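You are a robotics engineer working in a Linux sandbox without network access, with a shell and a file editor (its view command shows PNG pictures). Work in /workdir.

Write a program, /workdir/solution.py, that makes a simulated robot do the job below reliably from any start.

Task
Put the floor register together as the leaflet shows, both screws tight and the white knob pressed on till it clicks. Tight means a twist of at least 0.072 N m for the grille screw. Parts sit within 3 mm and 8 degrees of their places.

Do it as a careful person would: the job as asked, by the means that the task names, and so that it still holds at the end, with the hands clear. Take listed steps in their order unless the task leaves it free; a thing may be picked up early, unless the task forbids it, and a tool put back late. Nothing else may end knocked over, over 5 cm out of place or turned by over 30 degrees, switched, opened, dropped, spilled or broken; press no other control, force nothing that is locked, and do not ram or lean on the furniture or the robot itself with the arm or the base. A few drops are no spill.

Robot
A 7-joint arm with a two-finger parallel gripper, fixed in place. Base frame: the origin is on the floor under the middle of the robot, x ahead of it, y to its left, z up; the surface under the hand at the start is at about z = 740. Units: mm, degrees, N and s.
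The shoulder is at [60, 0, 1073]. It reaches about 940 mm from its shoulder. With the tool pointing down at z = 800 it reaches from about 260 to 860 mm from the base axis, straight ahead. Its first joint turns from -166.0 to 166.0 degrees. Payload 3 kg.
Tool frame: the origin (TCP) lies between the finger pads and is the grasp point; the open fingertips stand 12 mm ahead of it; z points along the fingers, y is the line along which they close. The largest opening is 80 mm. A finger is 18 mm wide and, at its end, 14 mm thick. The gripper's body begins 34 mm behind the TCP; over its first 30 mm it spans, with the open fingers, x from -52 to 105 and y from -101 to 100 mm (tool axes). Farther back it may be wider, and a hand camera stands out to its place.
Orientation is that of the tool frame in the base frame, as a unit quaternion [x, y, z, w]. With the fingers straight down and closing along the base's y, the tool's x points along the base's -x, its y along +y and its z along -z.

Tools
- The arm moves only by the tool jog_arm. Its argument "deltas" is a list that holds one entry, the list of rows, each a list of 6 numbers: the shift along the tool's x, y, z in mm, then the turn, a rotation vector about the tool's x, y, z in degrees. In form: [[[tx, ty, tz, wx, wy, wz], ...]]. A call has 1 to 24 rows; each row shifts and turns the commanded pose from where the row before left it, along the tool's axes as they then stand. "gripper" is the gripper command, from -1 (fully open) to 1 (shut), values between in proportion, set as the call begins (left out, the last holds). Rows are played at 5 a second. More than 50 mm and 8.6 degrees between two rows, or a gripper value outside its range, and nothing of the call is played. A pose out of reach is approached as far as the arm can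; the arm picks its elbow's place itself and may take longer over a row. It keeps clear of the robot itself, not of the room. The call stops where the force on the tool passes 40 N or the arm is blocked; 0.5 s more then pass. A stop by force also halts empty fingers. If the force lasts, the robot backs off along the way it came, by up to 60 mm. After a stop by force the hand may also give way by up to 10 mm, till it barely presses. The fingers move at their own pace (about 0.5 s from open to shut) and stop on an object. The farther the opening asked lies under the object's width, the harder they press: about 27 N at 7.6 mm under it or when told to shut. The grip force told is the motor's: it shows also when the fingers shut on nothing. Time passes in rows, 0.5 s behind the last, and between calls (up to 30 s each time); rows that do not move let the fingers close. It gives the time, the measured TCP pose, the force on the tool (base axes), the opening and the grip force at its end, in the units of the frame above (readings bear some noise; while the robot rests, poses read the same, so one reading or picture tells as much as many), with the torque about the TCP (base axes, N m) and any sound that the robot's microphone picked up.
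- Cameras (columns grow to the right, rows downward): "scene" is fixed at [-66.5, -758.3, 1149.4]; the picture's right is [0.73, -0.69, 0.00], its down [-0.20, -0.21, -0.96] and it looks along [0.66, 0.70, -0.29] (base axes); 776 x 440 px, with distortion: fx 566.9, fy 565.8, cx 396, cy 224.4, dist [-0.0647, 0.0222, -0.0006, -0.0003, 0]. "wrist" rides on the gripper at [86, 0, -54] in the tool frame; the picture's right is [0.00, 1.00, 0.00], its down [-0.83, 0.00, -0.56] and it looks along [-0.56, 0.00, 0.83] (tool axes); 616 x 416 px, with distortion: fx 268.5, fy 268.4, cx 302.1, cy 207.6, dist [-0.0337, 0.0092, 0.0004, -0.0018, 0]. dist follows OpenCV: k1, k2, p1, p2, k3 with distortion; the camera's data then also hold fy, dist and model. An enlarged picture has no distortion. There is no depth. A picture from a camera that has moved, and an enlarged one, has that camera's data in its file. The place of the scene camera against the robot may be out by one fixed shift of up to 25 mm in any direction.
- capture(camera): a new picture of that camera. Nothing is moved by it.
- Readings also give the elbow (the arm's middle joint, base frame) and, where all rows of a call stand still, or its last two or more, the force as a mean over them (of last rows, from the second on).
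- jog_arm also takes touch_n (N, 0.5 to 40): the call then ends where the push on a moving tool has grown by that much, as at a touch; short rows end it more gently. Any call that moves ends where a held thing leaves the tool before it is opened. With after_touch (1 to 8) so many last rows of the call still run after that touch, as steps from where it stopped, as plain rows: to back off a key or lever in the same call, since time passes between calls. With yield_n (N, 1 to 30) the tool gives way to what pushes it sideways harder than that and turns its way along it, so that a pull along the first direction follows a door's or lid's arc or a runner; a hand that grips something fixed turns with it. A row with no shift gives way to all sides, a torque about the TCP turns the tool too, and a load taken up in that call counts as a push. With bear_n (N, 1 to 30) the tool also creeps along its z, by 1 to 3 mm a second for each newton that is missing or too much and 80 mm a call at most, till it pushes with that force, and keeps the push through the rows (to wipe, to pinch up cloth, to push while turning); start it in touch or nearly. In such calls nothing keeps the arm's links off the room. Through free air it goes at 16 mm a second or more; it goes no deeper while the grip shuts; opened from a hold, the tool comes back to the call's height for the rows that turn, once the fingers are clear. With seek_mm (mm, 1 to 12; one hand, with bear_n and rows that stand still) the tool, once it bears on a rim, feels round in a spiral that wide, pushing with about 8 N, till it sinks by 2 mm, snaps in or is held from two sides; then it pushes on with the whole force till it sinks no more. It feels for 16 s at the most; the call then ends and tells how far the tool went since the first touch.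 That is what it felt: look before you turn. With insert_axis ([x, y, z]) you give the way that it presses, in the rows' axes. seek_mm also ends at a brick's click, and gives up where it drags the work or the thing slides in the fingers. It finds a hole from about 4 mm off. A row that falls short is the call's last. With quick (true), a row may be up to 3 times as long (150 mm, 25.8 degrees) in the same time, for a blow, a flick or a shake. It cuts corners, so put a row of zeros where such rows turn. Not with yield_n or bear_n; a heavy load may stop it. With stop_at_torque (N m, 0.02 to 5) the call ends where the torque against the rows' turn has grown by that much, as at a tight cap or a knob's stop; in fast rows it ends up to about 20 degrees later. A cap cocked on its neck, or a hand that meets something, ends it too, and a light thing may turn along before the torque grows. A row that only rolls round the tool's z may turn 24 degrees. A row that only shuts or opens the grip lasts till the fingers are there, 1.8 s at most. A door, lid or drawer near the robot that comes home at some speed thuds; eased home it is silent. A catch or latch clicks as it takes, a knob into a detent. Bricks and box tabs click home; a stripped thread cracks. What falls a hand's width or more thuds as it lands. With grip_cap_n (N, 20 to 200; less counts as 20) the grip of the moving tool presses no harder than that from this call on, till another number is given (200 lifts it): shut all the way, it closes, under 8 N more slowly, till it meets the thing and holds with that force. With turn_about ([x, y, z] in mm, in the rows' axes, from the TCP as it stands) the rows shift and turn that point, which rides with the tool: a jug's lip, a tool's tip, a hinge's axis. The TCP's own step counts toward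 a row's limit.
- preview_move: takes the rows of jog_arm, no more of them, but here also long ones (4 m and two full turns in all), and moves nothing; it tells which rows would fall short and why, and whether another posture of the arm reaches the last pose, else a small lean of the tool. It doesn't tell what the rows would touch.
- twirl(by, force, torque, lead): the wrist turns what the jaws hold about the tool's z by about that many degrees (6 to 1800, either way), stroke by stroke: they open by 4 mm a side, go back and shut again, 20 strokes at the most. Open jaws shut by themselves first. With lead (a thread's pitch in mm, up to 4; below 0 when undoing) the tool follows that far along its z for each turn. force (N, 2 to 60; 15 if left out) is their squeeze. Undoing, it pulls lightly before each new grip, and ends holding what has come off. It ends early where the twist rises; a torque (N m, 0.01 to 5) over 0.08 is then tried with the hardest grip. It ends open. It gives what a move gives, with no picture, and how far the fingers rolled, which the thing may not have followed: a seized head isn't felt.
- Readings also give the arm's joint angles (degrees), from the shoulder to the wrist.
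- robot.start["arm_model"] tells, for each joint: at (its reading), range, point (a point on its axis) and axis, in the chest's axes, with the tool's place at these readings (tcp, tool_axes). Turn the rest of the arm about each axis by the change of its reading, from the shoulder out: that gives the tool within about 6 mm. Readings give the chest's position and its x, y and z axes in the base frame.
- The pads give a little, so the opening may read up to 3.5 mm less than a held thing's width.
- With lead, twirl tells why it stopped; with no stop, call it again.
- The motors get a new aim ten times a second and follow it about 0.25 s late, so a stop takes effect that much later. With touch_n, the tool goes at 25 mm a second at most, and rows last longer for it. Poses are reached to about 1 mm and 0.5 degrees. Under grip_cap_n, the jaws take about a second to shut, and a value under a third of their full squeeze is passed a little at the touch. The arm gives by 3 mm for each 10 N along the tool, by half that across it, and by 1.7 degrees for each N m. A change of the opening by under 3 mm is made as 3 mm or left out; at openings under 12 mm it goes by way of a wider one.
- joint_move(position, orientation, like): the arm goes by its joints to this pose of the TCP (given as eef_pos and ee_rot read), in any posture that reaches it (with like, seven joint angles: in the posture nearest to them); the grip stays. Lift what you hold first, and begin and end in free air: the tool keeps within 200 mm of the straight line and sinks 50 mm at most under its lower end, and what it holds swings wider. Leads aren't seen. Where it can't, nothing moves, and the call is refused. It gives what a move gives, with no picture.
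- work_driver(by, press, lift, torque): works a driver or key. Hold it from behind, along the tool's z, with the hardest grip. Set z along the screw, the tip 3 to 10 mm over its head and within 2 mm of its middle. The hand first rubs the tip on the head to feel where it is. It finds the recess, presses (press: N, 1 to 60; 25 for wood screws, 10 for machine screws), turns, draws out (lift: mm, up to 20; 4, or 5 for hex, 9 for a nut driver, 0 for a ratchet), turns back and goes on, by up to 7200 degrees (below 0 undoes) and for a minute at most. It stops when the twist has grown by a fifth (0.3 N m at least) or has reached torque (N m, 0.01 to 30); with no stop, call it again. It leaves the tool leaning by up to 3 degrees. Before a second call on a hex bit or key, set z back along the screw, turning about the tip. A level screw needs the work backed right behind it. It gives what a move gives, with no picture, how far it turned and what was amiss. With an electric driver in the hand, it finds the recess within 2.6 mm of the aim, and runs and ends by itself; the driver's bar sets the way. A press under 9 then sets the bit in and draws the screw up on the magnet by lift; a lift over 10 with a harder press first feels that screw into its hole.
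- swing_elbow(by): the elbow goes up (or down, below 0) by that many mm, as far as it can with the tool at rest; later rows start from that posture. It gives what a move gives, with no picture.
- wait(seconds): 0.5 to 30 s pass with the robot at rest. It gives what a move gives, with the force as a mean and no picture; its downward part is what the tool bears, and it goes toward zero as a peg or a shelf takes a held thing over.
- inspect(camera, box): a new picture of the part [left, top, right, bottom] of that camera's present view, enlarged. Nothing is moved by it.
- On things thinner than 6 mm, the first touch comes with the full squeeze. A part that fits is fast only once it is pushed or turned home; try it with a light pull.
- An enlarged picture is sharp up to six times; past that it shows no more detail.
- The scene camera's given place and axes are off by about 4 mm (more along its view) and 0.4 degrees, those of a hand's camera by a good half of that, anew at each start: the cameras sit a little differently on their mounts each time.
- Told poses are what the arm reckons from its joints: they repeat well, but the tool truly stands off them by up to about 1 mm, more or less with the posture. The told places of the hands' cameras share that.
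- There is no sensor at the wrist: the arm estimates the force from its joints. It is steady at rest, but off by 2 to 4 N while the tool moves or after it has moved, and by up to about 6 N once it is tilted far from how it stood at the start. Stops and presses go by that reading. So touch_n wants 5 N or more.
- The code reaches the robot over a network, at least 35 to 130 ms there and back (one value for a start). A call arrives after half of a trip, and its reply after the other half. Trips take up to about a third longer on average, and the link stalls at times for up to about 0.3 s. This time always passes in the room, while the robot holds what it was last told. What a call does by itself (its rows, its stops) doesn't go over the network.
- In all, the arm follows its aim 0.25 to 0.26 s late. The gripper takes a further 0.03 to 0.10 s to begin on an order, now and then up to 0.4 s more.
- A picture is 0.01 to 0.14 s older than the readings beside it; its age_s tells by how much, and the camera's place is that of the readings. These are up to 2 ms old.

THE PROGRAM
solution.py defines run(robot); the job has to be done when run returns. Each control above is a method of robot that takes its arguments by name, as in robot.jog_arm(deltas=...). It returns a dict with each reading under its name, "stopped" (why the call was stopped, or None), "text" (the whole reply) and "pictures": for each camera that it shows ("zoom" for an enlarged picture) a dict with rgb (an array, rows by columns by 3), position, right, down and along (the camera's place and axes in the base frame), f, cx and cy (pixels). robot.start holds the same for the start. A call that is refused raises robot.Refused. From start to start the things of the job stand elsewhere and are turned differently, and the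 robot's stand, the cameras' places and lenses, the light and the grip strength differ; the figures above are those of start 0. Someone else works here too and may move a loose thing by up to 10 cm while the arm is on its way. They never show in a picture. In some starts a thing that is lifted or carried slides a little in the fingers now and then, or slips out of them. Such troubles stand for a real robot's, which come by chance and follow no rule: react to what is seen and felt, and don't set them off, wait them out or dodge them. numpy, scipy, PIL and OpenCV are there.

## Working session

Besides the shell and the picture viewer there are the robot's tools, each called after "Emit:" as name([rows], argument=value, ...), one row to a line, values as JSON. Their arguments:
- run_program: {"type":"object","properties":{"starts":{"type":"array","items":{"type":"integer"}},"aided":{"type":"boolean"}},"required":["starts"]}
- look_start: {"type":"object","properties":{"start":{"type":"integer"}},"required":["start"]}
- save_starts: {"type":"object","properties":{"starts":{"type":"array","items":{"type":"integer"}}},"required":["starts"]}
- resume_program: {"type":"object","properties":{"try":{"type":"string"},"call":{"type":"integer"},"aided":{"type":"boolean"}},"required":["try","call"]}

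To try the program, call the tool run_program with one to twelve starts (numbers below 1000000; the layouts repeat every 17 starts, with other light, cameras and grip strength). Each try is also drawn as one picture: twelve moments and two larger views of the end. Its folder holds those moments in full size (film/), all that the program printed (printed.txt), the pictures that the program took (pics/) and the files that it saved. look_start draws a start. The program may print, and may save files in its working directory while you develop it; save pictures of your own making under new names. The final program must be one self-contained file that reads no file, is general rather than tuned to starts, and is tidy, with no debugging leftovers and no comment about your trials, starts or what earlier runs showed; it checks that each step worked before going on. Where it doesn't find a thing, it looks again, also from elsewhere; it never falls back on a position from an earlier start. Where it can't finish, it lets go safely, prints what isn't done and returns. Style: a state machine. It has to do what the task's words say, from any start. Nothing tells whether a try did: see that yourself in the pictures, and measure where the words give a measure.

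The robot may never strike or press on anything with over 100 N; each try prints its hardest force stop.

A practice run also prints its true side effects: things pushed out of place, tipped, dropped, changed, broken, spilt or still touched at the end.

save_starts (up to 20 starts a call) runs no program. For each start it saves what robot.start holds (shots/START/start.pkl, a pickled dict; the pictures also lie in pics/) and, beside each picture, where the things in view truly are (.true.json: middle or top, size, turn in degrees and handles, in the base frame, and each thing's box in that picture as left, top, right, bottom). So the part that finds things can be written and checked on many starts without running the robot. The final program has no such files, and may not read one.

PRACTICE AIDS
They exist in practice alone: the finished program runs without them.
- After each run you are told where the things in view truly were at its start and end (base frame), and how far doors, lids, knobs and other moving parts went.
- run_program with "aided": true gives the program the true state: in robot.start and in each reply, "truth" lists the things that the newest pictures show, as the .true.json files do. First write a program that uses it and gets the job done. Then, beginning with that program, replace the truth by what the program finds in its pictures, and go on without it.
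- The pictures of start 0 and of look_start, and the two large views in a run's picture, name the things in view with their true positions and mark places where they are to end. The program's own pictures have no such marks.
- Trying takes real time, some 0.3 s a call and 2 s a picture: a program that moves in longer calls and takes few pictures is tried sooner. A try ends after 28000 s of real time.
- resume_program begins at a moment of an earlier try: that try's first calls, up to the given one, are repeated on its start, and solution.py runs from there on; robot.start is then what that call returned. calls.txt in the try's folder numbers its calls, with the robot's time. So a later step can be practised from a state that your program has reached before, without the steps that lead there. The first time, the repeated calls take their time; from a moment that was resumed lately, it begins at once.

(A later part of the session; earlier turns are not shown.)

```bash
cd /workdir && sed -n 1,420p solution.py
```

```text
"""Assembles a floor register: louvers, tie bar, grille, two screws and the slide knob.

All lengths are mm and all angles degrees. Poses are 4x4 matrices; a part's pose has its origin
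under the part's middle and x along the register's length.
"""
import collections
import contextlib
import functools
import itertools
import math
import re
from typing import NamedTuple

import cv2
import numpy as np
from scipy.spatial.transform import Rotation

TABLE = 740.0
UP = np.array([0.0, 0.0, 1.0])


class Trouble(Exception):
    """A step went wrong in a way that a fresh look may mend."""


class OutOfReach(Trouble):
    """The arm fell short of a pose."""


# ---------------------------------------------------------------- geometry

def unit(v):
    v = np.asarray(v, float)
    return v / np.maximum(np.linalg.norm(v, axis=-1, keepdims=True), 1e-9)


def wrap(angle, period=360.0):
    return (angle + period / 2) % period - period / 2


def turn(vector):
    """Rotation matrix of a rotation vector."""
    return cv2.Rodrigues(np.radians(np.asarray(vector, float)))[0]


def turn_vector(rot):
    return Rotation.from_matrix(rot).as_rotvec(degrees=True)


def turn_z(angle):
    return turn([0, 0, angle])


def turn_onto(a, b):
    """The shortest rotation that takes direction a to direction b."""
    a, b = unit(a), unit(b)
    axis = np.cross(a, b)
    if np.linalg.norm(axis) < 1e-8:
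        axis = np.cross(a, [0.6, 0.8, 0.0])
    return turn(unit(axis) * angle_between(a, b))


def angle_between(a, b):
    return math.degrees(math.acos(np.clip(unit(a) @ unit(b), -1, 1)))


def heading(v):
    return math.degrees(math.atan2(v[1], v[0]))


def make_pose(position, rot=None):
    pose = np.eye(4)
    pose[:3, 3] = position
    if rot is not None:
        pose[:3, :3] = rot
    return pose


def flat_pose(x, y, yaw, z=TABLE):
    return make_pose([x, y, z], turn_z(yaw))


def inverse(pose):
    return make_pose(-pose[:3, :3].T @ pose[:3, 3], pose[:3, :3].T)


def apply(pose, points):
    return np.asarray(points, float) @ pose[:3, :3].T + pose[:3, 3]


def shifted(pose, shift):
    return make_pose(pose[:3, 3] + shift, pose[:3, :3])


def raised(pose, height):
    return shifted(pose, height * UP)


def nudged(pose, step):
    """The pose after a shift and a turn, both in its own axes."""
    return pose @ make_pose(step[:3], turn(step[3:6]))


def offset(pose, other):
    """The step that nudges pose to other."""
    relative = inverse(pose) @ other
    return np.r_[relative[:3, 3], turn_vector(relative[:3, :3])]


def yaw_of(pose):
    return heading(pose[:3, 0])


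def meeting(rays, near):
    """The point nearest to all (origin, direction) rays; near settles what they leave open."""
    across = [np.eye(3) - np.outer(ray, ray) for _, ray in rays]
    return np.linalg.solve(sum(across) + 1e-3 * np.eye(3),
                           sum(a @ eye for a, (eye, _) in zip(across, rays)) + 1e-3 * near)


def hand_down(yaw, tilt=0.0, roll=0.0):
    """Fingers down, the camera looking toward yaw; tilt lifts the fingers that way."""
    return turn_z(yaw) @ turn([0, -tilt, 0]) @ turn([roll, 0, 0]) @ np.diag([-1.0, 1.0, -1.0])


def slant_of(direction):
    """By how much a direction in the tool's axes points off the fingers' line, toward the camera."""
    return math.degrees(math.atan2(direction[0], direction[2]))


def hand_yaw(pose):
    """The hand's yaw, unwrapped as the last joint reaches it."""
    middle = heading(pose[:3, 3]) + 45
    return middle + wrap(heading(pose[:3, 1]) - 90 - middle)


# ---------------------------------------------------------------- seeing

def box(x, y, z):
    """Corners of a box; each argument is a range, or a half width about zero."""
    spans = [s if isinstance(s, tuple) else (-s, s) for s in (x, y, z)]
    return np.array([[a, b, c] for a in spans[0] for b in spans[1] for c in spans[2]], float)


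def drum(axis, profile, middle=(0, 0, 0), sides=24):
    """Corners of a round convex solid along an axis (0 to 2), from (place, radius) pairs."""
    angles = np.linspace(0, 2 * np.pi, sides, endpoint=False)
    rings = [np.stack([np.full(sides, float(at)), r * np.cos(angles), r * np.sin(angles)], 1)
             for at, r in profile]
    return np.roll(np.concatenate(rings), axis, 1) + middle


def box_gaps(corners, points):
    """How far points lie from a box; below zero inside it."""
    beyond = np.abs(points - corners.mean(0)) - np.ptp(corners, axis=0) / 2
    return np.linalg.norm(np.maximum(beyond, 0), axis=-1) + np.minimum(beyond.max(-1), 0)


def sample(image, pixels):
    pixels = np.asarray(pixels, np.float32)
    grid = pixels.reshape(len(pixels), -1, 2)
    return cv2.remap(image, grid, None, cv2.INTER_LINEAR,
                     borderMode=cv2.BORDER_REPLICATE).reshape(pixels.shape[:-1])


def depth_in(polygon, pixels):
    """How far pixels lie inside a convex polygon; below zero outside."""
    sides = unit(np.roll(polygon, -1, 0) - polygon)
    away = pixels[:, None] - polygon
    return (sides[:, 0] * away[..., 1] - sides[:, 1] * away[..., 0]).min(1)


class Lens:
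    """A camera at a pose whose axes are right, down and along."""

    def __init__(self, shot, pose):
        self.pose = pose
        self.focal = np.array([shot["f"], shot.get("fy", shot["f"])], float)
        self.centre = np.array([shot["cx"], shot["cy"]], float) - 0.5
        self.bend = np.array(shot.get("dist", np.zeros(5)), float)
        self.size = np.array(shot["rgb"].shape[1::-1])

    @property
    def eye(self):
        return self.pose[:3, 3]

    def bent(self, flat):
        k1, k2, p1, p2, k3 = self.bend
        x, y = flat[..., 0], flat[..., 1]
        r2 = np.minimum(x * x + y * y, 4.0)
        swell = 1 + r2 * (k1 + r2 * (k2 + r2 * k3))
        return np.stack([x * swell + 2 * p1 * x * y + p2 * (r2 + 2 * x * x),
                         y * swell + 2 * p2 * x * y + p1 * (r2 + 2 * y * y)], -1)

    def flatten(self, points):
        local = apply(inverse(self.pose), points)
        return local[..., :2] / np.maximum(local[..., 2:], 1.0)

    def project(self, points):
        return self.bent(self.flatten(points)) * self.focal + self.centre

    def ray(self, pixel):
        seen = flat = (np.asarray(pixel, float) - self.centre) / self.focal
        for _ in range(5):
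            flat = flat + seen - self.bent(flat)
        return unit(self.pose[:3, :3] @ np.r_[flat, 1.0])

    def on_level(self, pixel, z):
        ray = self.ray(pixel)
        return self.eye + ray * (z - self.eye[2]) / ray[2]

    def shows(self, pixels, margin=3):
        return np.all((pixels > margin) & (pixels < self.size - 1 - margin), -1)

    def pixels_per_mm(self, point):
        return self.focal[0] / max(apply(inverse(self.pose), point)[2], 20.0)


class Picture(Lens):
    """A picture, with maps ("tones") in each of which one material is near 1 and wood near 0."""

    # Weights of the red-to-green and green-to-blue hues, and the lowest level.
    TONES = {"copper": (4.0, 0.0, -0.2), "red": (1.8, -1.3, -0.2), "brass": (-2.2, 2.0, -0.2),
             "pale": (-1.5, -4.5, -0.5)}

    def __init__(self, shot, pose, tint=(0.0, 0.0), hiders=()):
        super().__init__(shot, pose)
        self.logs = np.log(cv2.GaussianBlur(shot["rgb"].astype(np.float32), (0, 0), 0.7) + 6)
        self.tint = tint
        self.hiders = list(hiders)
        self.tones = {}

    def hues(self):
        return self.logs[..., 0] - self.logs[..., 1], self.logs[..., 1] - self.logs[..., 2]

    def tone(self, name):
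        if name not in self.tones:
            if name in ("dark", "steel"):
                light = np.exp(self.logs).mean(2)
                level = np.clip(1.2 * (1 - light / np.percentile(light, 80)), -0.4, 1.2)
            elif name == "black":
                level = self.tone("dark") - np.clip(self.tone("dark"), 0, 1) * np.clip(
                    cv2.GaussianBlur(self.tone("copper"), (0, 0), 1), 0, 1)
            elif name == "grey":
                level = self.tone("pale") + 0.8 * np.clip(self.tone("dark"), 0, 0.6)
            elif name == "dot":
                lines = [np.ones((1, 9)), np.ones((9, 1)), np.eye(7), np.eye(7)[::-1]]
                level = np.min([cv2.morphologyEx(self.tone("dark"), cv2.MORPH_TOPHAT, line.astype(np.uint8))
                                for line in lines], 0)
            elif name == "shade":
                level = -1.2 * self.logs.mean(2)
            elif name == "lit red":
                red, green = np.exp(self.logs[..., 0]), np.exp(self.logs[..., 1])
                level = 1.2 * np.log(np.clip(3 * (red - green), 0, red) + 10)
            elif name == "white":
                level = 2.2 * (self.logs[..., 2] - np.percentile(self.logs[..., 2], 65))
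            else:
                *weights, lowest = self.TONES[name]
                level = np.clip(sum(weight * (hue - base) for weight, hue, base
                                    in zip(weights, self.hues(), self.tint)), lowest, 1.2)
                if name == "pale":
                    level = np.minimum(level, np.maximum(2 * (0.75 - self.tone("dark")), -0.1))
            self.tones[name] = level.astype(np.float32)
        return self.tones[name]

    def speck(self, tone, point, reach, areas):
        """The middle pixel of the patch of a tone, of such an area, that is nearest the point."""
        scale = self.pixels_per_mm(point)
        patches = cv2.GaussianBlur(self.tone(tone), (0, 0), 0.4 * scale) * self.free_mask([]) > 0.7
        _, _, stats, middles = cv2.connectedComponentsWithStats(patches.astype(np.uint8))
        found = [(np.linalg.norm(middle - self.project(point)) / scale, tuple(middle))
                 for middle, area in zip(middles[1:], stats[1:, cv2.CC_STAT_AREA] / scale ** 2)
                 if areas[0] < area < areas[1]]
        return np.array(min(found)[1]) if found and min(found)[0] < reach else None

    def hull(self, points):
        flat = self.flatten(points)
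        order = cv2.convexHull(flat.astype(np.float32), returnPoints=False)[:, 0]
        return flat[order], order

    def hidden(self, points, solids, margin):
        """Which points fall within so many pixels of the solids' images."""
        flat = self.flatten(points)
        hidden = np.zeros(len(flat), bool)
        for solid in solids:
            hidden |= depth_in(self.hull(solid)[0], flat) > -margin / self.focal[0]
        return hidden

    def free_mask(self, hiders):
        mask = np.ones(self.size[::-1], np.float32)
        for solid in self.hiders + list(hiders):
            ring = solid[self.hull(solid)[1]]
            corners = self.project(np.linspace(ring, np.roll(ring, -1, 0), 6, axis=1))
            cv2.fillPoly(mask, [np.clip(corners, -9000, 9000).reshape(-1, 2).astype(np.int32)], 0.0)
        return mask


class Shape:
    """A part as convex solids, each with its tone (None where a solid only hides others)."""

    def __init__(self, *solids, sharp=None):
        self.solids = solids
        self.sharp = sharp
        self.corners = np.concatenate([corners for _, corners in solids])
        self.middle = (self.corners.min(0) + self.corners.max(0)) / 2

    def placed(self, pose):
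        return [apply(pose, corners) for _, corners in self.solids]

    def outline(self, picture, pose, hiders):
        """Per tone: points of the visible outline (part's axes), their pixels and normals."""
        placed = self.placed(pose)
        for index, (tone, corners) in enumerate(self.solids):
            if tone is None:
                continue
            ring = corners[picture.hull(placed[index])[1]]
            ring = np.r_[ring, ring[:1]]
            lengths = np.linalg.norm(np.diff(picture.flatten(apply(pose, ring)), axis=0), axis=1)
            run = np.r_[0, np.cumsum(np.minimum(lengths * picture.focal[0], 1500))]
            marks = np.arange(1.0, run[-1] - 0.3, max(3.0, run[-1] / 400))
            if len(marks) < 4:
                continue
            points, ahead = (np.stack([np.interp(at, run, ring[:, k]) for k in range(3)], 1)
                             for at in (marks, marks + 0.2))
            world = apply(pose, points)
            pixels = picture.project(world)
            along = unit(picture.project(apply(pose, ahead)) - pixels)
            keep = picture.shows(pixels) & ~picture.hidden(world, picture.hiders + hiders, 3)
            keep &= ~picture.hidden(world, placed[:index] + placed[index + 1:], 1)
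            if self.sharp:
                keep &= self.sharp(points)
            if keep.any():
                yield tone, points[keep], pixels[keep], along[keep, ::-1] * [1, -1]


def find_edges(tone, pixels, normals, reach, blur):
    """Along each normal: where the tone falls most, and by how much."""
    pitch = max(0.5, blur / 2)
    span = int(math.ceil(reach / pitch))
    steps = np.arange(-span - 4, span + 5) * pitch
    levels = sample(tone, pixels[:, None] + steps[:, None] * normals[:, None])
    falls = (levels[:, 1:-5] + levels[:, 2:-4] - levels[:, 4:-2] - levels[:, 5:-1]) / 2
    steps = steps[3:-3]
    best = 1 + np.argmax((falls * (1 - 0.4 * (steps / steps[-1]) ** 2))[:, 1:-1], 1)
    before, peak, after = (falls[np.arange(len(falls)), best + k] for k in (-1, 0, 1))
    nudge = np.clip((after - before) / np.maximum(2 * (2 * peak - before - after), 1e-6), -1, 1)
    return steps[best] + nudge * pitch, peak


class Fit(NamedTuple):
    pose: np.ndarray
    score: float
    count: int


def fit_shape(shape, pictures, guess, spread, reach, hiders=(), slack=0.4):
    """Moves a shape until its outline lies on the pictures' edges.

    spread tells how far each of the six coordinates may be off the guess (0: not at all), reach
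    how far the edges are sought. The score is the share of the outline that meets an edge.
    """
    spread = np.array(spread, float)
    free = np.flatnonzero(spread)
    step = np.zeros(6)
    met = np.zeros(0)
    for share in (1, 1, 0.6, 0.4, 0.25, 0.15, 0, 0):
        pose = nudged(guess, step)
        probes = [nudged(guess, step + 0.01 * np.eye(6)[k]) for k in free]
        rows = []
        for picture in pictures:
            scale = picture.pixels_per_mm(apply(pose, shape.middle))
            close = max(1.0, slack * scale)
            near = max(2 * close, share * reach * scale)
            for tone, points, pixels, normals in shape.outline(picture, pose, list(hiders)):
                gaps, falls = find_edges(picture.tone(tone), pixels, normals, near,
                                         max(near / 6, min(close, 2.0)))
                slopes = [((picture.project(apply(probe, points)) - pixels) * normals).sum(1) * 100
                          for probe in probes]
                rows.append(np.column_stack([gaps / close, falls, np.full(len(gaps), near / close)]
                                            + [slope / close for slope in slopes]))
        if not rows:
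            return Fit(guess, 0.0, 0)
        rows = np.concatenate(rows)
        gaps, falls, near, slopes = rows[:, 0], rows[:, 1], rows[:, 2], rows[:, 3:]
        trust = np.clip(falls / 0.3 - 0.2, 0, 1) * 200 / max(len(gaps), 50)
        change = np.zeros(len(free))
        for width in (0.6, 0.4, 0.25, 0.25):
            weights = trust / (1 + ((gaps - slopes @ change) / (near * width)) ** 2) ** 2
            stiff = spread[free] ** -2
            change = np.linalg.solve((slopes.T * weights) @ slopes + np.diag(stiff),
                                     slopes.T @ (weights * gaps) - stiff * step[free])
        step[free] += change
        met = (np.abs(gaps - slopes @ change) < 1) & (falls > 0.12)
    return Fit(nudged(guess, step), float(met.mean()), len(met))


def best_fit(fits):
    return max(fits, key=lambda fit: fit.score, default=Fit(None, 0.0, 0))


def fit_by_sight_lines(shape, pictures, guess):
    """Shifts a small shape to where the lines of sight meet along which each picture shows it."""
    fits = [fit_shape(shape, [picture], guess, (4, 4, 4, 0, 0, 0), 6, slack=0.3) for picture in pictures]
    rays = [(picture.eye, unit(apply(fit.pose, shape.middle) - picture.eye))
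            for picture, fit in zip(pictures, fits)]
    middle = apply(guess, shape.middle)
    return Fit(shifted(guess, meeting(rays, middle) - middle), np.mean([fit.score for fit in fits]),
               sum(fit.count for fit in fits))


def filling(solid, pose, pictures):
    """How much of a solid's inside shows its tone: 1 for all of it."""
    tone, corners = solid
    core = apply(pose, corners.mean(0) + np.concatenate(
        [share * (corners - corners.mean(0)) for share in (0.1, 0.3, 0.5, 0.7)]))
    return np.mean([np.clip(sample(picture.tone(tone), picture.project(core)) / 0.7, 0, 1)
                    for picture in pictures])


def votes_for(pictures, tone, points, widest, hiders):
```

Emit:
run_program(starts=[269,270,271,272,273,274,275,276,277,278,279,280])

```text
start 269: the program ran to its end; ended at 1577 s after 758 calls; force stops 0; side effects: none; picture: runs/078_start269/film.png
truly, at the start (base frame, mm): louver middle [460.0, 284.0, 750.0], turned -84.0 degrees; louver middle [476.0, 359.0, 750.0], turned -86.0 degrees; louver middle [360.0, 320.0, 750.0], turned -11.0 degrees; louver middle [463.0, 481.0, 750.0], turned 64.0 degrees; louver middle [573.0, 526.0, 750.0], turned -16.0 degrees; louver middle [611.0, 397.0, 750.0], turned -89.0 degrees; louver middle [773.0, 327.0, 750.0], turned 99.0 degrees; tie bar middle [707.0, -301.0, 772.0], turned -93.0 degrees; floor grille middle [443.0, 55.0, 745.0], turned -87.0 degrees; grille screw middle [383.0, -90.0, 753.0], turned -144.0 degrees; grille screw middle [648.0, -215.0, 743.0], turned -95.0 degrees; slide knob middle [474.0, -172.0, 749.0], turned 37.0 degrees
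truly, at the end (base frame, mm): louver middle [596.0, 134.0, 762.0], turned -90.0 degrees; louver middle [595.0, 50.0, 762.0], turned -90.0 degrees; louver middle [595.0, 8.0, 762.0], turned -90.0 degrees; louver middle [595.0, -76.0, 762.0], turned -90.0 degrees; louver middle [596.0, 92.0, 762.0], turned -90.0 degrees; louver middle [596.0, 176.0, 762.0], turned -90.0 degrees; louver middle [595.0, -34.0, 762.0], turned -90.0 degrees; tie bar middle [595.0, 50.0, 786.0], turned -90.0 degrees; floor grille middle [595.0, 49.0, 795.0], turned -90.0 degrees; grille screw middle [595.0, -113.0, 795.0], turned 126.0 degrees; grille screw middle [595.0, 213.0, 795.0], turned -92.0 degrees; slide knob middle [595.0, 50.0, 812.0], turned 132.0 degrees; register frame middle [595.0, 50.0, 768.0], turned -90.0 degrees; leaflet middle [850.0, 42.0, 873.0], turned -89.0 degrees; screw block middle [540.0, -240.0, 749.0], turned -90.0 degrees
seat_grille: the arm stopped: stopped in row 4: the held thing left the tool; the commanded pose is now the measured one
seat_grille: the arm stopped: stopped in row 6: the held thing left the tool; the commanded pose is now the measured one

start 270: the program ran to its end; ended at 1159 s after 559 calls; force stops 1, the hardest at 43 N; side effects: none; picture: runs/078_start270/film.png
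truly, at the start (base frame, mm): louver middle [343.0, 277.0, 750.0], turned -112.0 degrees; louver middle [397.0, 376.0, 750.0], turned -73.0 degrees; louver middle [421.0, 493.0, 750.0], turned -73.0 degrees; louver middle [360.0, 566.0, 750.0], turned -87.0 degrees; louver middle [654.0, 243.0, 750.0], turned -19.0 degrees; louver middle [495.0, 291.0, 750.0], turned -92.0 degrees; louver middle [594.0, 405.0, 750.0], turned -17.0 degrees; tie bar middle [582.0, -346.0, 772.0], turned -90.0 degrees; floor grille middle [369.0, 45.0, 745.0], turned -87.0 degrees; grille screw middle [485.0, -373.0, 743.0], turned -105.0 degrees; grille screw middle [645.0, -88.0, 743.0], turned 174.0 degrees; slide knob middle [749.0, -312.0, 749.0], turned -167.0 degrees; screw block middle [490.0, -240.0, 749.0], turned -90.0 degrees; cross screwdriver middle [337.0, -284.0, 755.0], turned -74.0 degrees; register frame middle [545.0, 50.0, 768.0], turned -90.0 degrees; slotted block middle [582.0, -346.0, 749.0], turned -90.0 degrees
truly, at the end (base frame, mm): louver middle [545.0, 8.0, 762.0], turned -90.0 degrees; louver middle [544.0, 50.0, 762.0], turned -90.0 degrees; louver middle [544.0, 176.0, 762.0], turned -90.0 degrees; louver middle [545.0, 92.0, 762.0], turned -90.0 degrees; louver middle [546.0, -76.0, 762.0], turned -90.0 degrees; louver middle [545.0, -34.0, 762.0], turned -90.0 degrees; louver middle [544.0, 134.0, 762.0], turned -90.0 degrees; tie bar middle [545.0, 49.0, 786.0], turned 91.0 degrees; floor grille middle [545.0, 49.0, 795.0], turned 90.0 degrees; grille screw middle [544.0, 213.0, 795.0], turned -50.0 degrees; grille screw middle [545.0, -113.0, 795.0], turned 87.0 degrees; slide knob middle [545.0, 49.0, 812.0], turned -114.0 degrees;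 register frame middle [545.0, 50.0, 768.0], turned -90.0 degrees; leaflet middle [809.0, 9.0, 873.0], turned -90.0 degrees; screw block middle [490.0, -240.0, 749.0], turned -90.0 degrees; cross screwdriver middle [339.0, -280.0, 755.0], turned -69.0 degrees

start 271: the program ran to its end; ended at 1708 s after 953 calls; force stops 0; side effects: none; picture: runs/078_start271/film.png
truly, at the start (base frame, mm): louver middle [353.0, 407.0, 750.0], turned -84.0 degrees; louver middle [342.0, 487.0, 750.0], turned -87.0 degrees; louver middle [329.0, 578.0, 750.0], turned 87.0 degrees; louver middle [385.0, 648.0, 750.0], turned -93.0 degrees; louver middle [556.0, 461.0, 750.0], turned -93.0 degrees; louver middle [612.0, 636.0, 750.0], turned 173.0 degrees; louver middle [458.0, 716.0, 750.0], turned -94.0 degrees; tie bar middle [584.0, -152.0, 772.0], turned -91.0 degrees; floor grille middle [363.0, 188.0, 745.0], turned -91.0 degrees; grille screw middle [436.0, 19.0, 743.0], turned -15.0 degrees; grille screw middle [343.0, 127.0, 754.0], turned 96.0 degrees; slide knob middle [438.0, -196.0, 749.0], turned -5.0 degrees; register frame middle [545.0, 200.0, 768.0], turned -90.0 degrees
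truly, at the end (base frame, mm): louver middle [544.0, 241.0, 762.0], turned -90.0 degrees; louver middle [544.0, 283.0, 762.0], turned -90.0 degrees; louver middle [545.0, 73.0, 762.0], turned -90.0 degrees; louver middle [544.0, 325.0, 762.0], turned -90.0 degrees; louver middle [544.0, 199.0, 762.0], turned -90.0 degrees; louver middle [544.0, 115.0, 762.0], turned -90.0 degrees; louver middle [544.0, 157.0, 762.0], turned -90.0 degrees; tie bar middle [545.0, 200.0, 786.0], turned -90.0 degrees; floor grille middle [544.0, 200.0, 795.0], turned -90.0 degrees; grille screw middle [545.0, 37.0, 795.0], turned -138.0 degrees; grille screw middle [544.0, 363.0, 795.0], turned 132.0 degrees; slide knob middle [545.0, 200.0, 812.0], turned 94.0 degrees; register frame middle [544.0, 200.0, 768.0], turned -90.0 degrees; leaflet middle [781.0, 102.0, 873.0], turned -89.0 degrees; screw block middle [490.0, -90.0, 749.0], turned -90.0 degrees; slotted block middle [583.0, -152.0, 749.0], turned -92.0 degrees
seat_louver: the louver does not go down into its notches
take_louver: no louver lies handy
clear_screws: the fingers missed the screw
find_stray: the screw is nowhere in sight

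start 272: the program ran to its end; ended at 1269 s after 593 calls; force stops 1, the hardest at 40 N; side effects: none; picture: runs/078_start272/film.png
truly, at the start (base frame, mm): louver middle [441.0, 244.0, 750.0], turned -100.0 degrees; louver middle [470.0, 352.0, 750.0], turned -12.0 degrees; louver middle [382.0, 431.0, 750.0], turned 5.0 degrees; louver middle [496.0, 496.0, 750.0], turned -97.0 degrees; louver middle [652.0, 516.0, 750.0], turned -4.0 degrees; louver middle [687.0, 314.0, 750.0], turned 178.0 degrees; louver middle [592.0, 370.0, 750.0], turned 55.0 degrees; tie bar middle [724.0, -330.0, 772.0], turned -78.0 degrees; floor grille middle [430.0, 14.0, 745.0], turned -82.0 degrees; grille screw middle [697.0, -75.0, 744.0], turned -172.0 degrees; grille screw middle [485.0, -121.0, 754.0], turned 120.0 degrees; slide knob middle [588.0, -339.0, 749.0], turned 116.0 degrees
truly, at the end (base frame, mm): louver middle [595.0, -33.0, 762.0], turned -90.0 degrees; louver middle [594.0, 177.0, 762.0], turned -90.0 degrees; louver middle [594.0, 51.0, 762.0], turned -90.0 degrees; louver middle [594.0, 93.0, 762.0], turned -90.0 degrees; louver middle [595.0, 9.0, 762.0], turned -90.0 degrees; louver middle [594.0, 135.0, 762.0], turned -90.0 degrees; louver middle [595.0, -75.0, 762.0], turned -90.0 degrees; tie bar middle [594.0, 51.0, 786.0], turned 90.0 degrees; floor grille middle [594.0, 50.0, 795.0], turned -90.0 degrees; grille screw middle [594.0, -113.0, 795.0], turned 85.0 degrees; grille screw middle [595.0, 213.0, 795.0], turned -73.0 degrees; slide knob middle [594.0, 51.0, 812.0], turned -140.0 degrees; register frame middle [594.0, 50.0, 768.0], turned -90.0 degrees; leaflet middle [867.0, 34.0, 873.0], turned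 -89.0 degrees; screw block middle [540.0, -240.0, 749.0], turned -90.0 degrees; cross screwdriver middle [426.0, -287.0, 755.0], turned -88.0 degrees
align_driver: the arm stopped: stopped in row 6: the held thing left the tool; the commanded pose is now the measured one

start 273: the program ran to its end; ended at 2168 s after 972 calls; force stops 2, the hardest at 41 N; side effects: none; picture: runs/078_start273/film.png
truly, at the start (base frame, mm): louver middle [400.0, 294.0, 750.0], turned -92.0 degrees; louver middle [406.0, 361.0, 750.0], turned -91.0 degrees; louver middle [402.0, 431.0, 750.0], turned -89.0 degrees; louver middle [390.0, 534.0, 750.0], turned -15.0 degrees; louver middle [563.0, 535.0, 750.0], turned -54.0 degrees; louver middle [639.0, 314.0, 750.0], turned -173.0 degrees; louver middle [524.0, 323.0, 750.0], turned 179.0 degrees; tie bar middle [565.0, -329.0, 772.0], turned -91.0 degrees; floor grille middle [354.0, 72.0, 745.0], turned -88.0 degrees; grille screw middle [464.0, -22.0, 743.0], turned -169.0 degrees; slide knob middle [723.0, -288.0, 749.0], turned 21.0 degrees
truly, at the end (base frame, mm): louver middle [546.0, 176.0, 762.0], turned -90.0 degrees; tie bar middle [546.0, 50.0, 786.0], turned -90.0 degrees; floor grille middle [545.0, 50.0, 795.0], turned -90.0 degrees; grille screw middle [545.0, 213.0, 795.0], turned -61.0 degrees; slide knob middle [723.0, -288.0, 749.0], turned 21.0 degrees; cross screwdriver middle [617.0, -267.0, 748.0], turned -90.0 degrees; screw block middle [490.0, -240.0, 749.0], turned -90.0 degrees; slotted block middle [562.0, -329.0, 749.0], turned -90.0 degrees; register frame middle [545.0, 50.0, 768.0], turned -90.0 degrees; leaflet middle [796.0, 43.0, 873.0], turned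 -91.0 degrees
e force on the tool changed by as much as was asked; the commanded pose now lies on the row's line, as far along as the tool got
return_driver: the arm stopped: stopped in row 12: the force on the tool changed by as much as was asked; the commanded pose now lies on the row's line, as far along as the tool got
return_driver: the arm stopped: stopped in row 12: the force on the tool changed by as much as was asked; the commanded pose now lies on the row's line, as far along as the tool got
recover: the arm stopped: stopped in row 12: the force on the tool changed by as much as was asked; the commanded pose now lies on the row's line, as far along as the tool got
recover: the arm stopped: stopped in row 12: the force on the tool changed by as much as was asked; the commanded pose now lies on the row's line, as far along as the tool got
recover: the arm stopped: stopped in row 11: the force on the tool changed by as much as was asked; the commanded pose now lies on the row's line, as far along as the tool got
return_driver: the arm stopped: stopped in row 12: the force on the tool changed by as much as was asked; the commanded pose now lies on the row's line, as far along as the tool got
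return_driver: the arm stopped: stopped in row 12: the force on the tool changed by as much as was asked; the commanded pose now lies on the row's line, as far along as the tool got
recover: the arm stopped: stopped in row 12: the force on the tool changed by as much as was asked; the commanded pose now lies on the row's line, as far along as the tool got
recover: the arm stopped: stopped in row 12: the force on the tool changed by as much as was asked; the commanded pose now lies on the row's line, as far along as the tool got
recover: the arm stopped: stopped in row 12: the force on the tool changed by as much as was asked; the commanded pose now lies on the row's line, as far along as the tool got
recover: the arm stopped: stopped in row 12: the force on the tool changed by as much as was asked; the commanded pose now lies on the row's line, as far along as the tool got
recover: the arm stopped: stopped in row 12: the force on the tool changed by as much as was asked; the commanded pose now lies on the row's line, as far along as the tool got
recover: the arm stopped: stopped in row 12: the force on the tool changed by as much as was asked; the commanded pose now lies on the row's line, as far along as the tool got
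Not done: the knob, the driver to find or put in its place

start 274: the program ran to its end; ended at 1554 s after 684 calls; force stops 0; side effects: none; picture: runs/078_start274/film.png
truly, at the start (base frame, mm): louver middle [400.0, 372.0, 750.0], turned -86.0 degrees; louver middle [385.0, 452.0, 750.0], turned 114.0 degrees; louver middle [459.0, 553.0, 750.0], turned -114.0 degrees; louver middle [331.0, 647.0, 750.0], turned 40.0 degrees; louver middle [656.0, 413.0, 750.0], turned 1.0 degrees; louver middle [559.0, 447.0, 750.0], turned -11.0 degrees; louver middle [682.0, 534.0, 750.0], turned 97.0 degrees; tie bar middle [571.0, -212.0, 772.0], turned -94.0 degrees; floor grille middle [372.0, 134.0, 745.0], turned -85.0 degrees; grille screw middle [682.0, -287.0, 743.0], turned -21.0 degrees; grille screw middle [647.0, -189.0, 743.0], turned 84.0 degrees; slide knob middle [419.0, -240.0, 749.0], turned -44.0 degrees
truly, at the end (base frame, mm): louver middle [545.0, 150.0, 762.0], turned -90.0 degrees; louver middle [545.0, 24.0, 762.0], turned -90.0 degrees; louver middle [545.0, 108.0, 762.0], turned -90.0 degrees; louver middle [545.0, 192.0, 762.0], turned -90.0 degrees; louver middle [545.0, 276.0, 762.0], turned -90.0 degrees; louver middle [545.0, 234.0, 762.0], turned -90.0 degrees; louver middle [545.0, 66.0, 762.0], turned -90.0 degrees; tie bar middle [545.0, 150.0, 786.0], turned -90.0 degrees; floor grille middle [545.0, 149.0, 795.0], turned -90.0 degrees; grille screw middle [546.0, 313.0, 795.0], turned -52.0 degrees; grille screw middle [544.0, -13.0, 795.0], turned 85.0 degrees; slide knob middle [545.0, 150.0, 812.0], turned 61.0 degrees; register frame middle [545.0, 150.0, 768.0], turned -90.0 degrees;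 leaflet middle [762.0, 49.0, 873.0], turned -87.0 degrees; screw block middle [490.0, -140.0, 749.0], turned -90.0 degrees
take_louver: the fingers missed the louver

start 275: the program ran to its end; ended at 1280 s after 618 calls; force stops 0; side effects: none; picture: runs/078_start275/film.png
truly, at the start (base frame, mm): louver middle [501.0, -57.0, 750.0], turned -151.0 degrees; louver middle [605.0, -7.0, 750.0], turned -23.0 degrees; louver middle [736.0, 44.0, 750.0], turned 94.0 degrees; louver middle [575.0, 136.0, 750.0], turned 147.0 degrees; louver middle [601.0, -160.0, 750.0], turned 20.0 degrees; louver middle [712.0, -230.0, 750.0], turned -43.0 degrees; louver middle [678.0, -93.0, 750.0], turned 66.0 degrees; tie bar middle [286.0, -717.0, 772.0], turned -126.0 degrees; floor grille middle [271.0, -256.0, 745.0], turned -128.0 degrees; grille screw middle [272.0, -188.0, 750.0], turned 33.0 degrees; grille screw middle [398.0, -536.0, 743.0], turned 24.0 degrees; slide knob middle [247.0, -470.0, 749.0], turned -142.0 degrees; register frame middle [421.0, -350.0, 768.0], turned -135.0 degrees; leaflet middle [621.0, -537.0, 873.0], turned -135.0 degrees
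truly, at the end (base frame, mm): louver middle [449.0, -320.0, 762.0], turned -135.0 degrees; louver middle [479.0, -290.0, 762.0], turned -135.0 degrees; louver middle [332.0, -439.0, 762.0], turned -135.0 degrees; louver middle [420.0, -350.0, 762.0], turned -135.0 degrees; louver middle [390.0, -380.0, 762.0], turned -135.0 degrees; louver middle [509.0, -260.0, 762.0], turned -135.0 degrees; louver middle [361.0, -410.0, 762.0], turned -135.0 degrees; tie bar middle [420.0, -350.0, 786.0], turned 45.0 degrees; floor grille middle [420.0, -349.0, 795.0], turned 45.0 degrees; grille screw middle [535.0, -235.0, 795.0], turned -157.0 degrees; grille screw middle [305.0, -465.0, 795.0], turned 50.0 degrees; slide knob middle [420.0, -350.0, 812.0], turned 163.0 degrees; register frame middle [420.0, -350.0, 768.0], turned -135.0 degrees; leaflet middle [621.0, -537.0, 873.0], turned -135.0 degrees; screw block middle [177.0, -516.0, 749.0], turned -135.0 degrees
take_knob: the knob does not stand handy

start 276: the program ran to its end; ended at 1358 s after 657 calls; force stops 1, the hardest at 40 N; side effects: none; picture: runs/078_start276/film.png
truly, at the start (base frame, mm): louver middle [452.0, 281.0, 750.0], turned -73.0 degrees; louver middle [815.0, 320.0, 750.0], turned -112.0 degrees; louver middle [704.0, 212.0, 750.0], turned 8.0 degrees; louver middle [588.0, 479.0, 750.0], turned 61.0 degrees; louver middle [390.0, 404.0, 750.0], turned -105.0 degrees; louver middle [600.0, 319.0, 750.0], turned -34.0 degrees; louver middle [387.0, 514.0, 750.0], turned -180.0 degrees; tie bar middle [669.0, -301.0, 772.0], turned -96.0 degrees; floor grille middle [416.0, 12.0, 745.0], turned -96.0 degrees; grille screw middle [582.0, -161.0, 743.0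], turned 92.0 degrees; slide knob middle [598.0, -258.0, 749.0], turned 163.0 degrees; register frame middle [595.0, 50.0, 768.0], turned -90.0 degrees
truly, at the end (base frame, mm): louver middle [595.0, 134.0, 762.0], turned -90.0 degrees; louver middle [595.0, 8.0, 762.0], turned -90.0 degrees; louver middle [594.0, -34.0, 762.0], turned -90.0 degrees; louver middle [594.0, -76.0, 762.0], turned -90.0 degrees; louver middle [595.0, 50.0, 762.0], turned -90.0 degrees; louver middle [595.0, 176.0, 762.0], turned -90.0 degrees; louver middle [595.0, 92.0, 762.0], turned -90.0 degrees; tie bar middle [595.0, 49.0, 786.0], turned -90.0 degrees; floor grille middle [594.0, 51.0, 795.0], turned -90.0 degrees; grille screw middle [595.0, 213.0, 795.0], turned -91.0 degrees; grille screw middle [594.0, -113.0, 795.0], turned 90.0 degrees; slide knob middle [595.0, 49.0, 812.0], turned -99.0 degrees; register frame middle [594.0, 50.0, 768.0], turned -90.0 degrees; leaflet middle [849.0, -17.0, 873.0], turned -90.0 degrees; screw block middle [540.0, -240.0, 749.0], turned -90.0 degrees; cross screwdriver middle [382.0, -305.0, 755.0], turned -97.0 degrees
take_louver: the louver is not where it was

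start 277: the program ran to its end; ended at 1545 s after 717 calls; force stops 0; side effects: none; picture: runs/078_start277/film.png
truly, at the start (base frame, mm): louver middle [454.0, 423.0, 750.0], turned 151.0 degrees; louver middle [585.0, 428.0, 750.0], turned -74.0 degrees; louver middle [431.0, 528.0, 750.0], turned -81.0 degrees; louver middle [453.0, 649.0, 750.0], turned -165.0 degrees; louver middle [792.0, 437.0, 750.0], turned 50.0 degrees; louver middle [566.0, 612.0, 750.0], turned -70.0 degrees; louver middle [613.0, 510.0, 750.0], turned -90.0 degrees; tie bar middle [681.0, -187.0, 772.0], turned -93.0 degrees; floor grille middle [456.0, 146.0, 745.0], turned -90.0 degrees; grille screw middle [614.0, -219.0, 743.0], turned -80.0 degrees; grille screw middle [501.0, 75.0, 755.0], turned 3.0 degrees; slide knob middle [624.0, -327.0, 749.0], turned -42.0 degrees
truly, at the end (base frame, mm): louver middle [646.0, 276.0, 762.0], turned -90.0 degrees; louver middle [645.0, 108.0, 762.0], turned -90.0 degrees; louver middle [645.0, 234.0, 762.0], turned -90.0 degrees; louver middle [645.0, 150.0, 762.0], turned -90.0 degrees; louver middle [644.0, 24.0, 762.0], turned -90.0 degrees; louver middle [644.0, 66.0, 762.0], turned -90.0 degrees; louver middle [645.0, 192.0, 762.0], turned -90.0 degrees; tie bar middle [645.0, 150.0, 786.0], turned -90.0 degrees; floor grille middle [645.0, 149.0, 795.0], turned -90.0 degrees; grille screw middle [645.0, 313.0, 795.0], turned -51.0 degrees; grille screw middle [644.0, -13.0, 795.0], turned 62.0 degrees; slide knob middle [645.0, 150.0, 812.0], turned 60.0 degrees; register frame middle [645.0, 150.0, 768.0], turned -90.0 degrees; leaflet middle [881.0, 106.0, 873.0], turned -85.0 degrees;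 screw block middle [590.0, -140.0, 749.0], turned -90.0 degrees; slotted block middle [681.0, -187.0, 749.0], turned -94.0 degrees
take_louver: no louver lies handy
take_stray: something is in the way of the louver

start 278: the program ran to its end; ended at 1221 s after 569 calls; force stops 1, the hardest at 40 N; side effects: none; picture: runs/078_start278/film.png
truly, at the start (base frame, mm): louver middle [448.0, 351.0, 750.0], turned -100.0 degrees; louver middle [357.0, 564.0, 750.0], turned -111.0 degrees; louver middle [329.0, 402.0, 750.0], turned -40.0 degrees; louver middle [487.0, 564.0, 750.0], turned -134.0 degrees; louver middle [573.0, 296.0, 750.0], turned 36.0 degrees; louver middle [695.0, 282.0, 750.0], turned 7.0 degrees; louver middle [689.0, 482.0, 750.0], turned 70.0 degrees; tie bar middle [572.0, -301.0, 772.0], turned -92.0 degrees; floor grille middle [379.0, 60.0, 745.0], turned -84.0 degrees; grille screw middle [412.0, -202.0, 743.0], turned -157.0 degrees; grille screw middle [691.0, -310.0, 743.0], turned -70.0 degrees; slide knob middle [631.0, -438.0, 749.0], turned 149.0 degrees; register frame middle [545.0, 50.0, 768.0], turned -90.0 degrees; screw block middle [490.0, -240.0, 749.0], turned -90.0 degrees; cross screwdriver middle [406.0, -334.0, 755.0], turned -110.0 degrees; slotted block middle [572.0, -301.0, 749.0], turned -92.0 degrees
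truly, at the end (base frame, mm): louver middle [545.0, 133.0, 762.0], turned -90.0 degrees; louver middle [545.0, 49.0, 762.0], turned -90.0 degrees; louver middle [545.0, 175.0, 762.0], turned -90.0 degrees; louver middle [545.0, 91.0, 762.0], turned -90.0 degrees; louver middle [545.0, -77.0, 762.0], turned -90.0 degrees; louver middle [545.0, 7.0, 762.0], turned -90.0 degrees; louver middle [545.0, -35.0, 762.0], turned -90.0 degrees; tie bar middle [544.0, 49.0, 786.0], turned -90.0 degrees; floor grille middle [544.0, 49.0, 795.0], turned 90.0 degrees; grille screw middle [544.0, -114.0, 795.0], turned 127.0 degrees; grille screw middle [545.0, 212.0, 795.0], turned -95.0 degrees; slide knob middle [544.0, 49.0, 812.0], turned -101.0 degrees; register frame middle [545.0, 49.0, 768.0], turned -90.0 degrees; leaflet middle [813.0, -22.0, 873.0], turned -90.0 degrees; screw block middle [494.0, -241.0, 749.0], turned -89.0 degrees; slotted block middle [571.0, -301.0, 749.0], turned -92.0 degrees

start 279: the program ran to its end; ended at 2196 s after 1176 calls; force stops 0; side effects: none; picture: runs/078_start279/film.png
truly, at the start (base frame, mm): louver middle [291.0, 545.0, 750.0], turned 159.0 degrees; louver middle [161.0, 532.0, 750.0], turned -41.0 degrees; louver middle [128.0, 431.0, 750.0], turned 47.0 degrees; louver middle [92.0, 662.0, 750.0], turned 69.0 degrees; louver middle [429.0, 620.0, 750.0], turned -129.0 degrees; louver middle [340.0, 780.0, 750.0], turned 145.0 degrees; louver middle [183.0, 777.0, 750.0], turned 2.0 degrees; tie bar middle [758.0, 226.0, 772.0], turned -44.0 degrees; floor grille middle [401.0, 282.0, 745.0], turned -50.0 degrees; grille screw middle [744.0, 69.0, 743.0], turned -136.0 degrees; slide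 knob middle [818.0, 266.0, 749.0], turned -124.0 degrees; screw block middle [658.0, 177.0, 749.0], turned -45.0 degrees; register frame middle [491.0, 421.0, 768.0], turned -45.0 degrees; cross screwdriver middle [676.0, 73.0, 755.0], turned -49.0 degrees; slotted block middle [758.0, 226.0, 749.0], turned -44.0 degrees
truly, at the end (base frame, mm): louver middle [432.0, 480.0, 762.0], turned -45.0 degrees; louver middle [551.0, 362.0, 762.0], turned -45.0 degrees; louver middle [461.0, 451.0, 762.0], turned -45.0 degrees; louver middle [521.0, 391.0, 762.0], turned -45.0 degrees; louver middle [492.0, 421.0, 762.0], turned -45.0 degrees; tie bar middle [491.0, 422.0, 786.0], turned 135.0 degrees; floor grille middle [491.0, 421.0, 795.0], turned -45.0 degrees; slide knob middle [818.0, 266.0, 749.0], turned -124.0 degrees; cross screwdriver middle [564.0, 29.0, 755.0], turned 180.0 degrees; screw block middle [658.0, 177.0, 749.0], turned -45.0 degrees; slotted block middle [758.0, 225.0, 749.0], turned -44.0 degrees; register frame middle [491.0, 421.0, 768.0], turned -45.0 degrees
take_driver: the driver does not lie handy
Not done: the knob, the driver to find or put in its place

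start 280: the program ran to its end; ended at 1286 s after 625 calls; force stops 0; side effects: none; picture: runs/078_start280/film.png
truly, at the start (base frame, mm): louver middle [548.0, 292.0, 750.0], turned 54.0 degrees; louver middle [385.0, 370.0, 750.0], turned -33.0 degrees; louver middle [378.0, 496.0, 750.0], turned 133.0 degrees; louver middle [485.0, 469.0, 750.0], turned -9.0 degrees; louver middle [711.0, 315.0, 750.0], turned 154.0 degrees; louver middle [678.0, 449.0, 750.0], turned 168.0 degrees; louver middle [652.0, 140.0, 750.0], turned 7.0 degrees; tie bar middle [582.0, -366.0, 772.0], turned -106.0 degrees; floor grille middle [374.0, 5.0, 745.0], turned -92.0 degrees; grille screw middle [668.0, -65.0, 743.0], turned -93.0 degrees; grille screw middle [395.0, -217.0, 743.0], turned -64.0 degrees; slide knob middle [649.0, -174.0, 749.0], turned 54.0 degrees; register frame middle [545.0, 0.0, 768.0], turned -90.0 degrees; cross screwdriver middle [318.0, -313.0, 755.0], turned -102.0 degrees
truly, at the end (base frame, mm): louver middle [545.0, -84.0, 762.0], turned -90.0 degrees; louver middle [545.0, 84.0, 762.0], turned -90.0 degrees; louver middle [545.0, -42.0, 762.0], turned -90.0 degrees; louver middle [545.0, 126.0, 762.0], turned -90.0 degrees; louver middle [545.0, -126.0, 762.0], turned -90.0 degrees; louver middle [545.0, 42.0, 762.0], turned -90.0 degrees; louver middle [545.0, 0.0, 762.0], turned -90.0 degrees; tie bar middle [545.0, -1.0, 786.0], turned -90.0 degrees; floor grille middle [545.0, -1.0, 795.0], turned -90.0 degrees; grille screw middle [544.0, -163.0, 795.0], turned 118.0 degrees; grille screw middle [546.0, 163.0, 795.0], turned -101.0 degrees; slide knob middle [545.0, -1.0, 812.0], turned 52.0 degrees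; register frame middle [545.0, 0.0, 768.0], turned -90.0 degrees; leaflet middle [809.0, -5.0, 873.0], turned -90.0 degrees; screw block middle [490.0, -290.0, 749.0], turned -90.0 degrees; cross screwdriver middle [320.0, -317.0, 755.0], turned -103.0 degrees
take_knob: the knob does not stand handy
```

```bash
cd /workdir && cat tmp/fin.py; echo ----; cut -c1-200 runs/078_start273/printed.txt | uniq -c | head -40; echo ----; cat runs/078_start279/printed.txt; ls runs/078_start273 | head; ls runs/078_start273/pics | wc -l
```

```text
"""pictures of a final-build run, with calibration redone offline"""
def final_cam(d):
    fs=sorted(glob.glob(d+'/pics/*zoom.png'),key=lambda f:int(os.path.basename(f).split('_')[0]))
    w=loadshot(sorted(glob.glob(d+'/pics/*wrist.png'))[0]); 
    hand0=make_pose([0,0,0],np.eye(3))
    class A: width=80.0; pose=np.eye(4)
    cam=Camera.__new__(Camera); cam.arm=A; cam.mount=NOM.copy(); cam.roll=np.eye(3); cam.tint=(0,0)
    cam.take=lambda pts: Picture(loadshot(fs[0]),np.eye(4))
    print('calibrated',cam.calibrate(0.6),offset(NOM,cam.mount)); return cam
def final_pics(d,cam,tint,*ns,w=80):
    P=[]
    for k in ns:
        f=[f for f in glob.glob(f'{d}/pics/*{k}_*.png') if int(os.path.basename(f).split('_')[0])==k][0]; c=loadshot(f); t=told_cam(c); hand=t@inverse(NOM)
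        p=Picture(c,make_pose(apply(hand,cam.mount[:3,3]),t[:3,:3]@cam.roll),tint,[apply(hand,q) for q in finger_solids(w)]); p.rgb=c['rgb']; p.hand=hand; P.append(p)
    return P
----
      1 seat_grille: the arm stopped: stopped in row 3: the held thing left the tool; the commanded pose is now the measured one
      2 align_driver: the driver's tip is not in sight
      1 recover: the arm stopped: stopped in row 8: the held thing left the tool; the commanded pose is now the measured one
      1 lay_stray: the arm stopped: stopped in row 3: the held thing left the tool; the commanded pose is now the measured one
      2 return_driver: the arm stopped: stopped in row 12: the force on the tool changed by as much as was asked; the commanded pose now lies on the row's line, as far along as the tool got
      3 recover: the arm stopped: stopped in row 12: the force on the tool changed by as much as was asked; the commanded pose now lies on the row's line, as far along as the tool got
      2 return_driver: the arm stopped: stopped in row 12: the force on the tool changed by as much as was asked; the commanded pose now lies on the row's line, as far along as the tool got
      1 recover: the arm stopped: stopped in row 12: the force on the tool changed by as much as was asked; the commanded pose now lies on the row's line, as far along as the tool got
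      1 recover: the arm stopped: stopped in row 11: the force on the tool changed by as much as was asked; the commanded pose now lies on the row's line, as far along as the tool got
      1 recover: the arm stopped: stopped in row 12: the force on the tool changed by as much as was asked; the commanded pose now lies on the row's line, as far along as the tool got
      2 return_driver: the arm stopped: stopped in row 12: the force on the tool changed by as much as was asked; the commanded pose now lies on the row's line, as far along as the tool got
      3 recover: the arm stopped: stopped in row 12: the force on the tool changed by as much as was asked; the commanded pose now lies on the row's line, as far along as the tool got
      2 return_driver: the arm stopped: stopped in row 12: the force on the tool changed by as much as was asked; the commanded pose now lies on the row's line, as far along as the tool got
      3 recover: the arm stopped: stopped in row 12: the force on the tool changed by as much as was asked; the commanded pose now lies on the row's line, as far along as the tool got
      2 return_driver: the arm stopped: stopped in row 12: the force on the tool changed by as much as was asked; the commanded pose now lies on the row's line, as far along as the tool got
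      3 recover: the arm stopped: stopped in row 12: the force on the tool changed by as much as was asked; the commanded pose now lies on the row's line, as far along as the tool got
      2 return_driver: the arm stopped: stopped in row 12: the force on the tool changed by as much as was asked; the commanded pose now lies on the row's line, as far along as the tool got
      2 recover: the arm stopped: stopped in row 12: the force on the tool changed by as much as was asked; the commanded pose now lies on the row's line, as far along as the tool got
      1 recover: the arm stopped: stopped in row 11: the force on the tool changed by as much as was asked; the commanded pose now lies on the row's line, as far along as the tool got
      2 return_driver: the arm stopped: stopped in row 12: the force on the tool changed by as much as was asked; the commanded pose now lies on the row's line, as far along as the tool got
      6 recover: the arm stopped: stopped in row 12: the force on the tool changed by as much as was asked; the commanded pose now lies on the row's line, as far along as the tool got
      1 Not done: the knob, the driver to find or put in its place
----
take_driver: the driver does not lie handy
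Not done: the knob, the driver to find or put in its place
calls.txt
film
film.png
pics
printed.txt
solution.py
214
```

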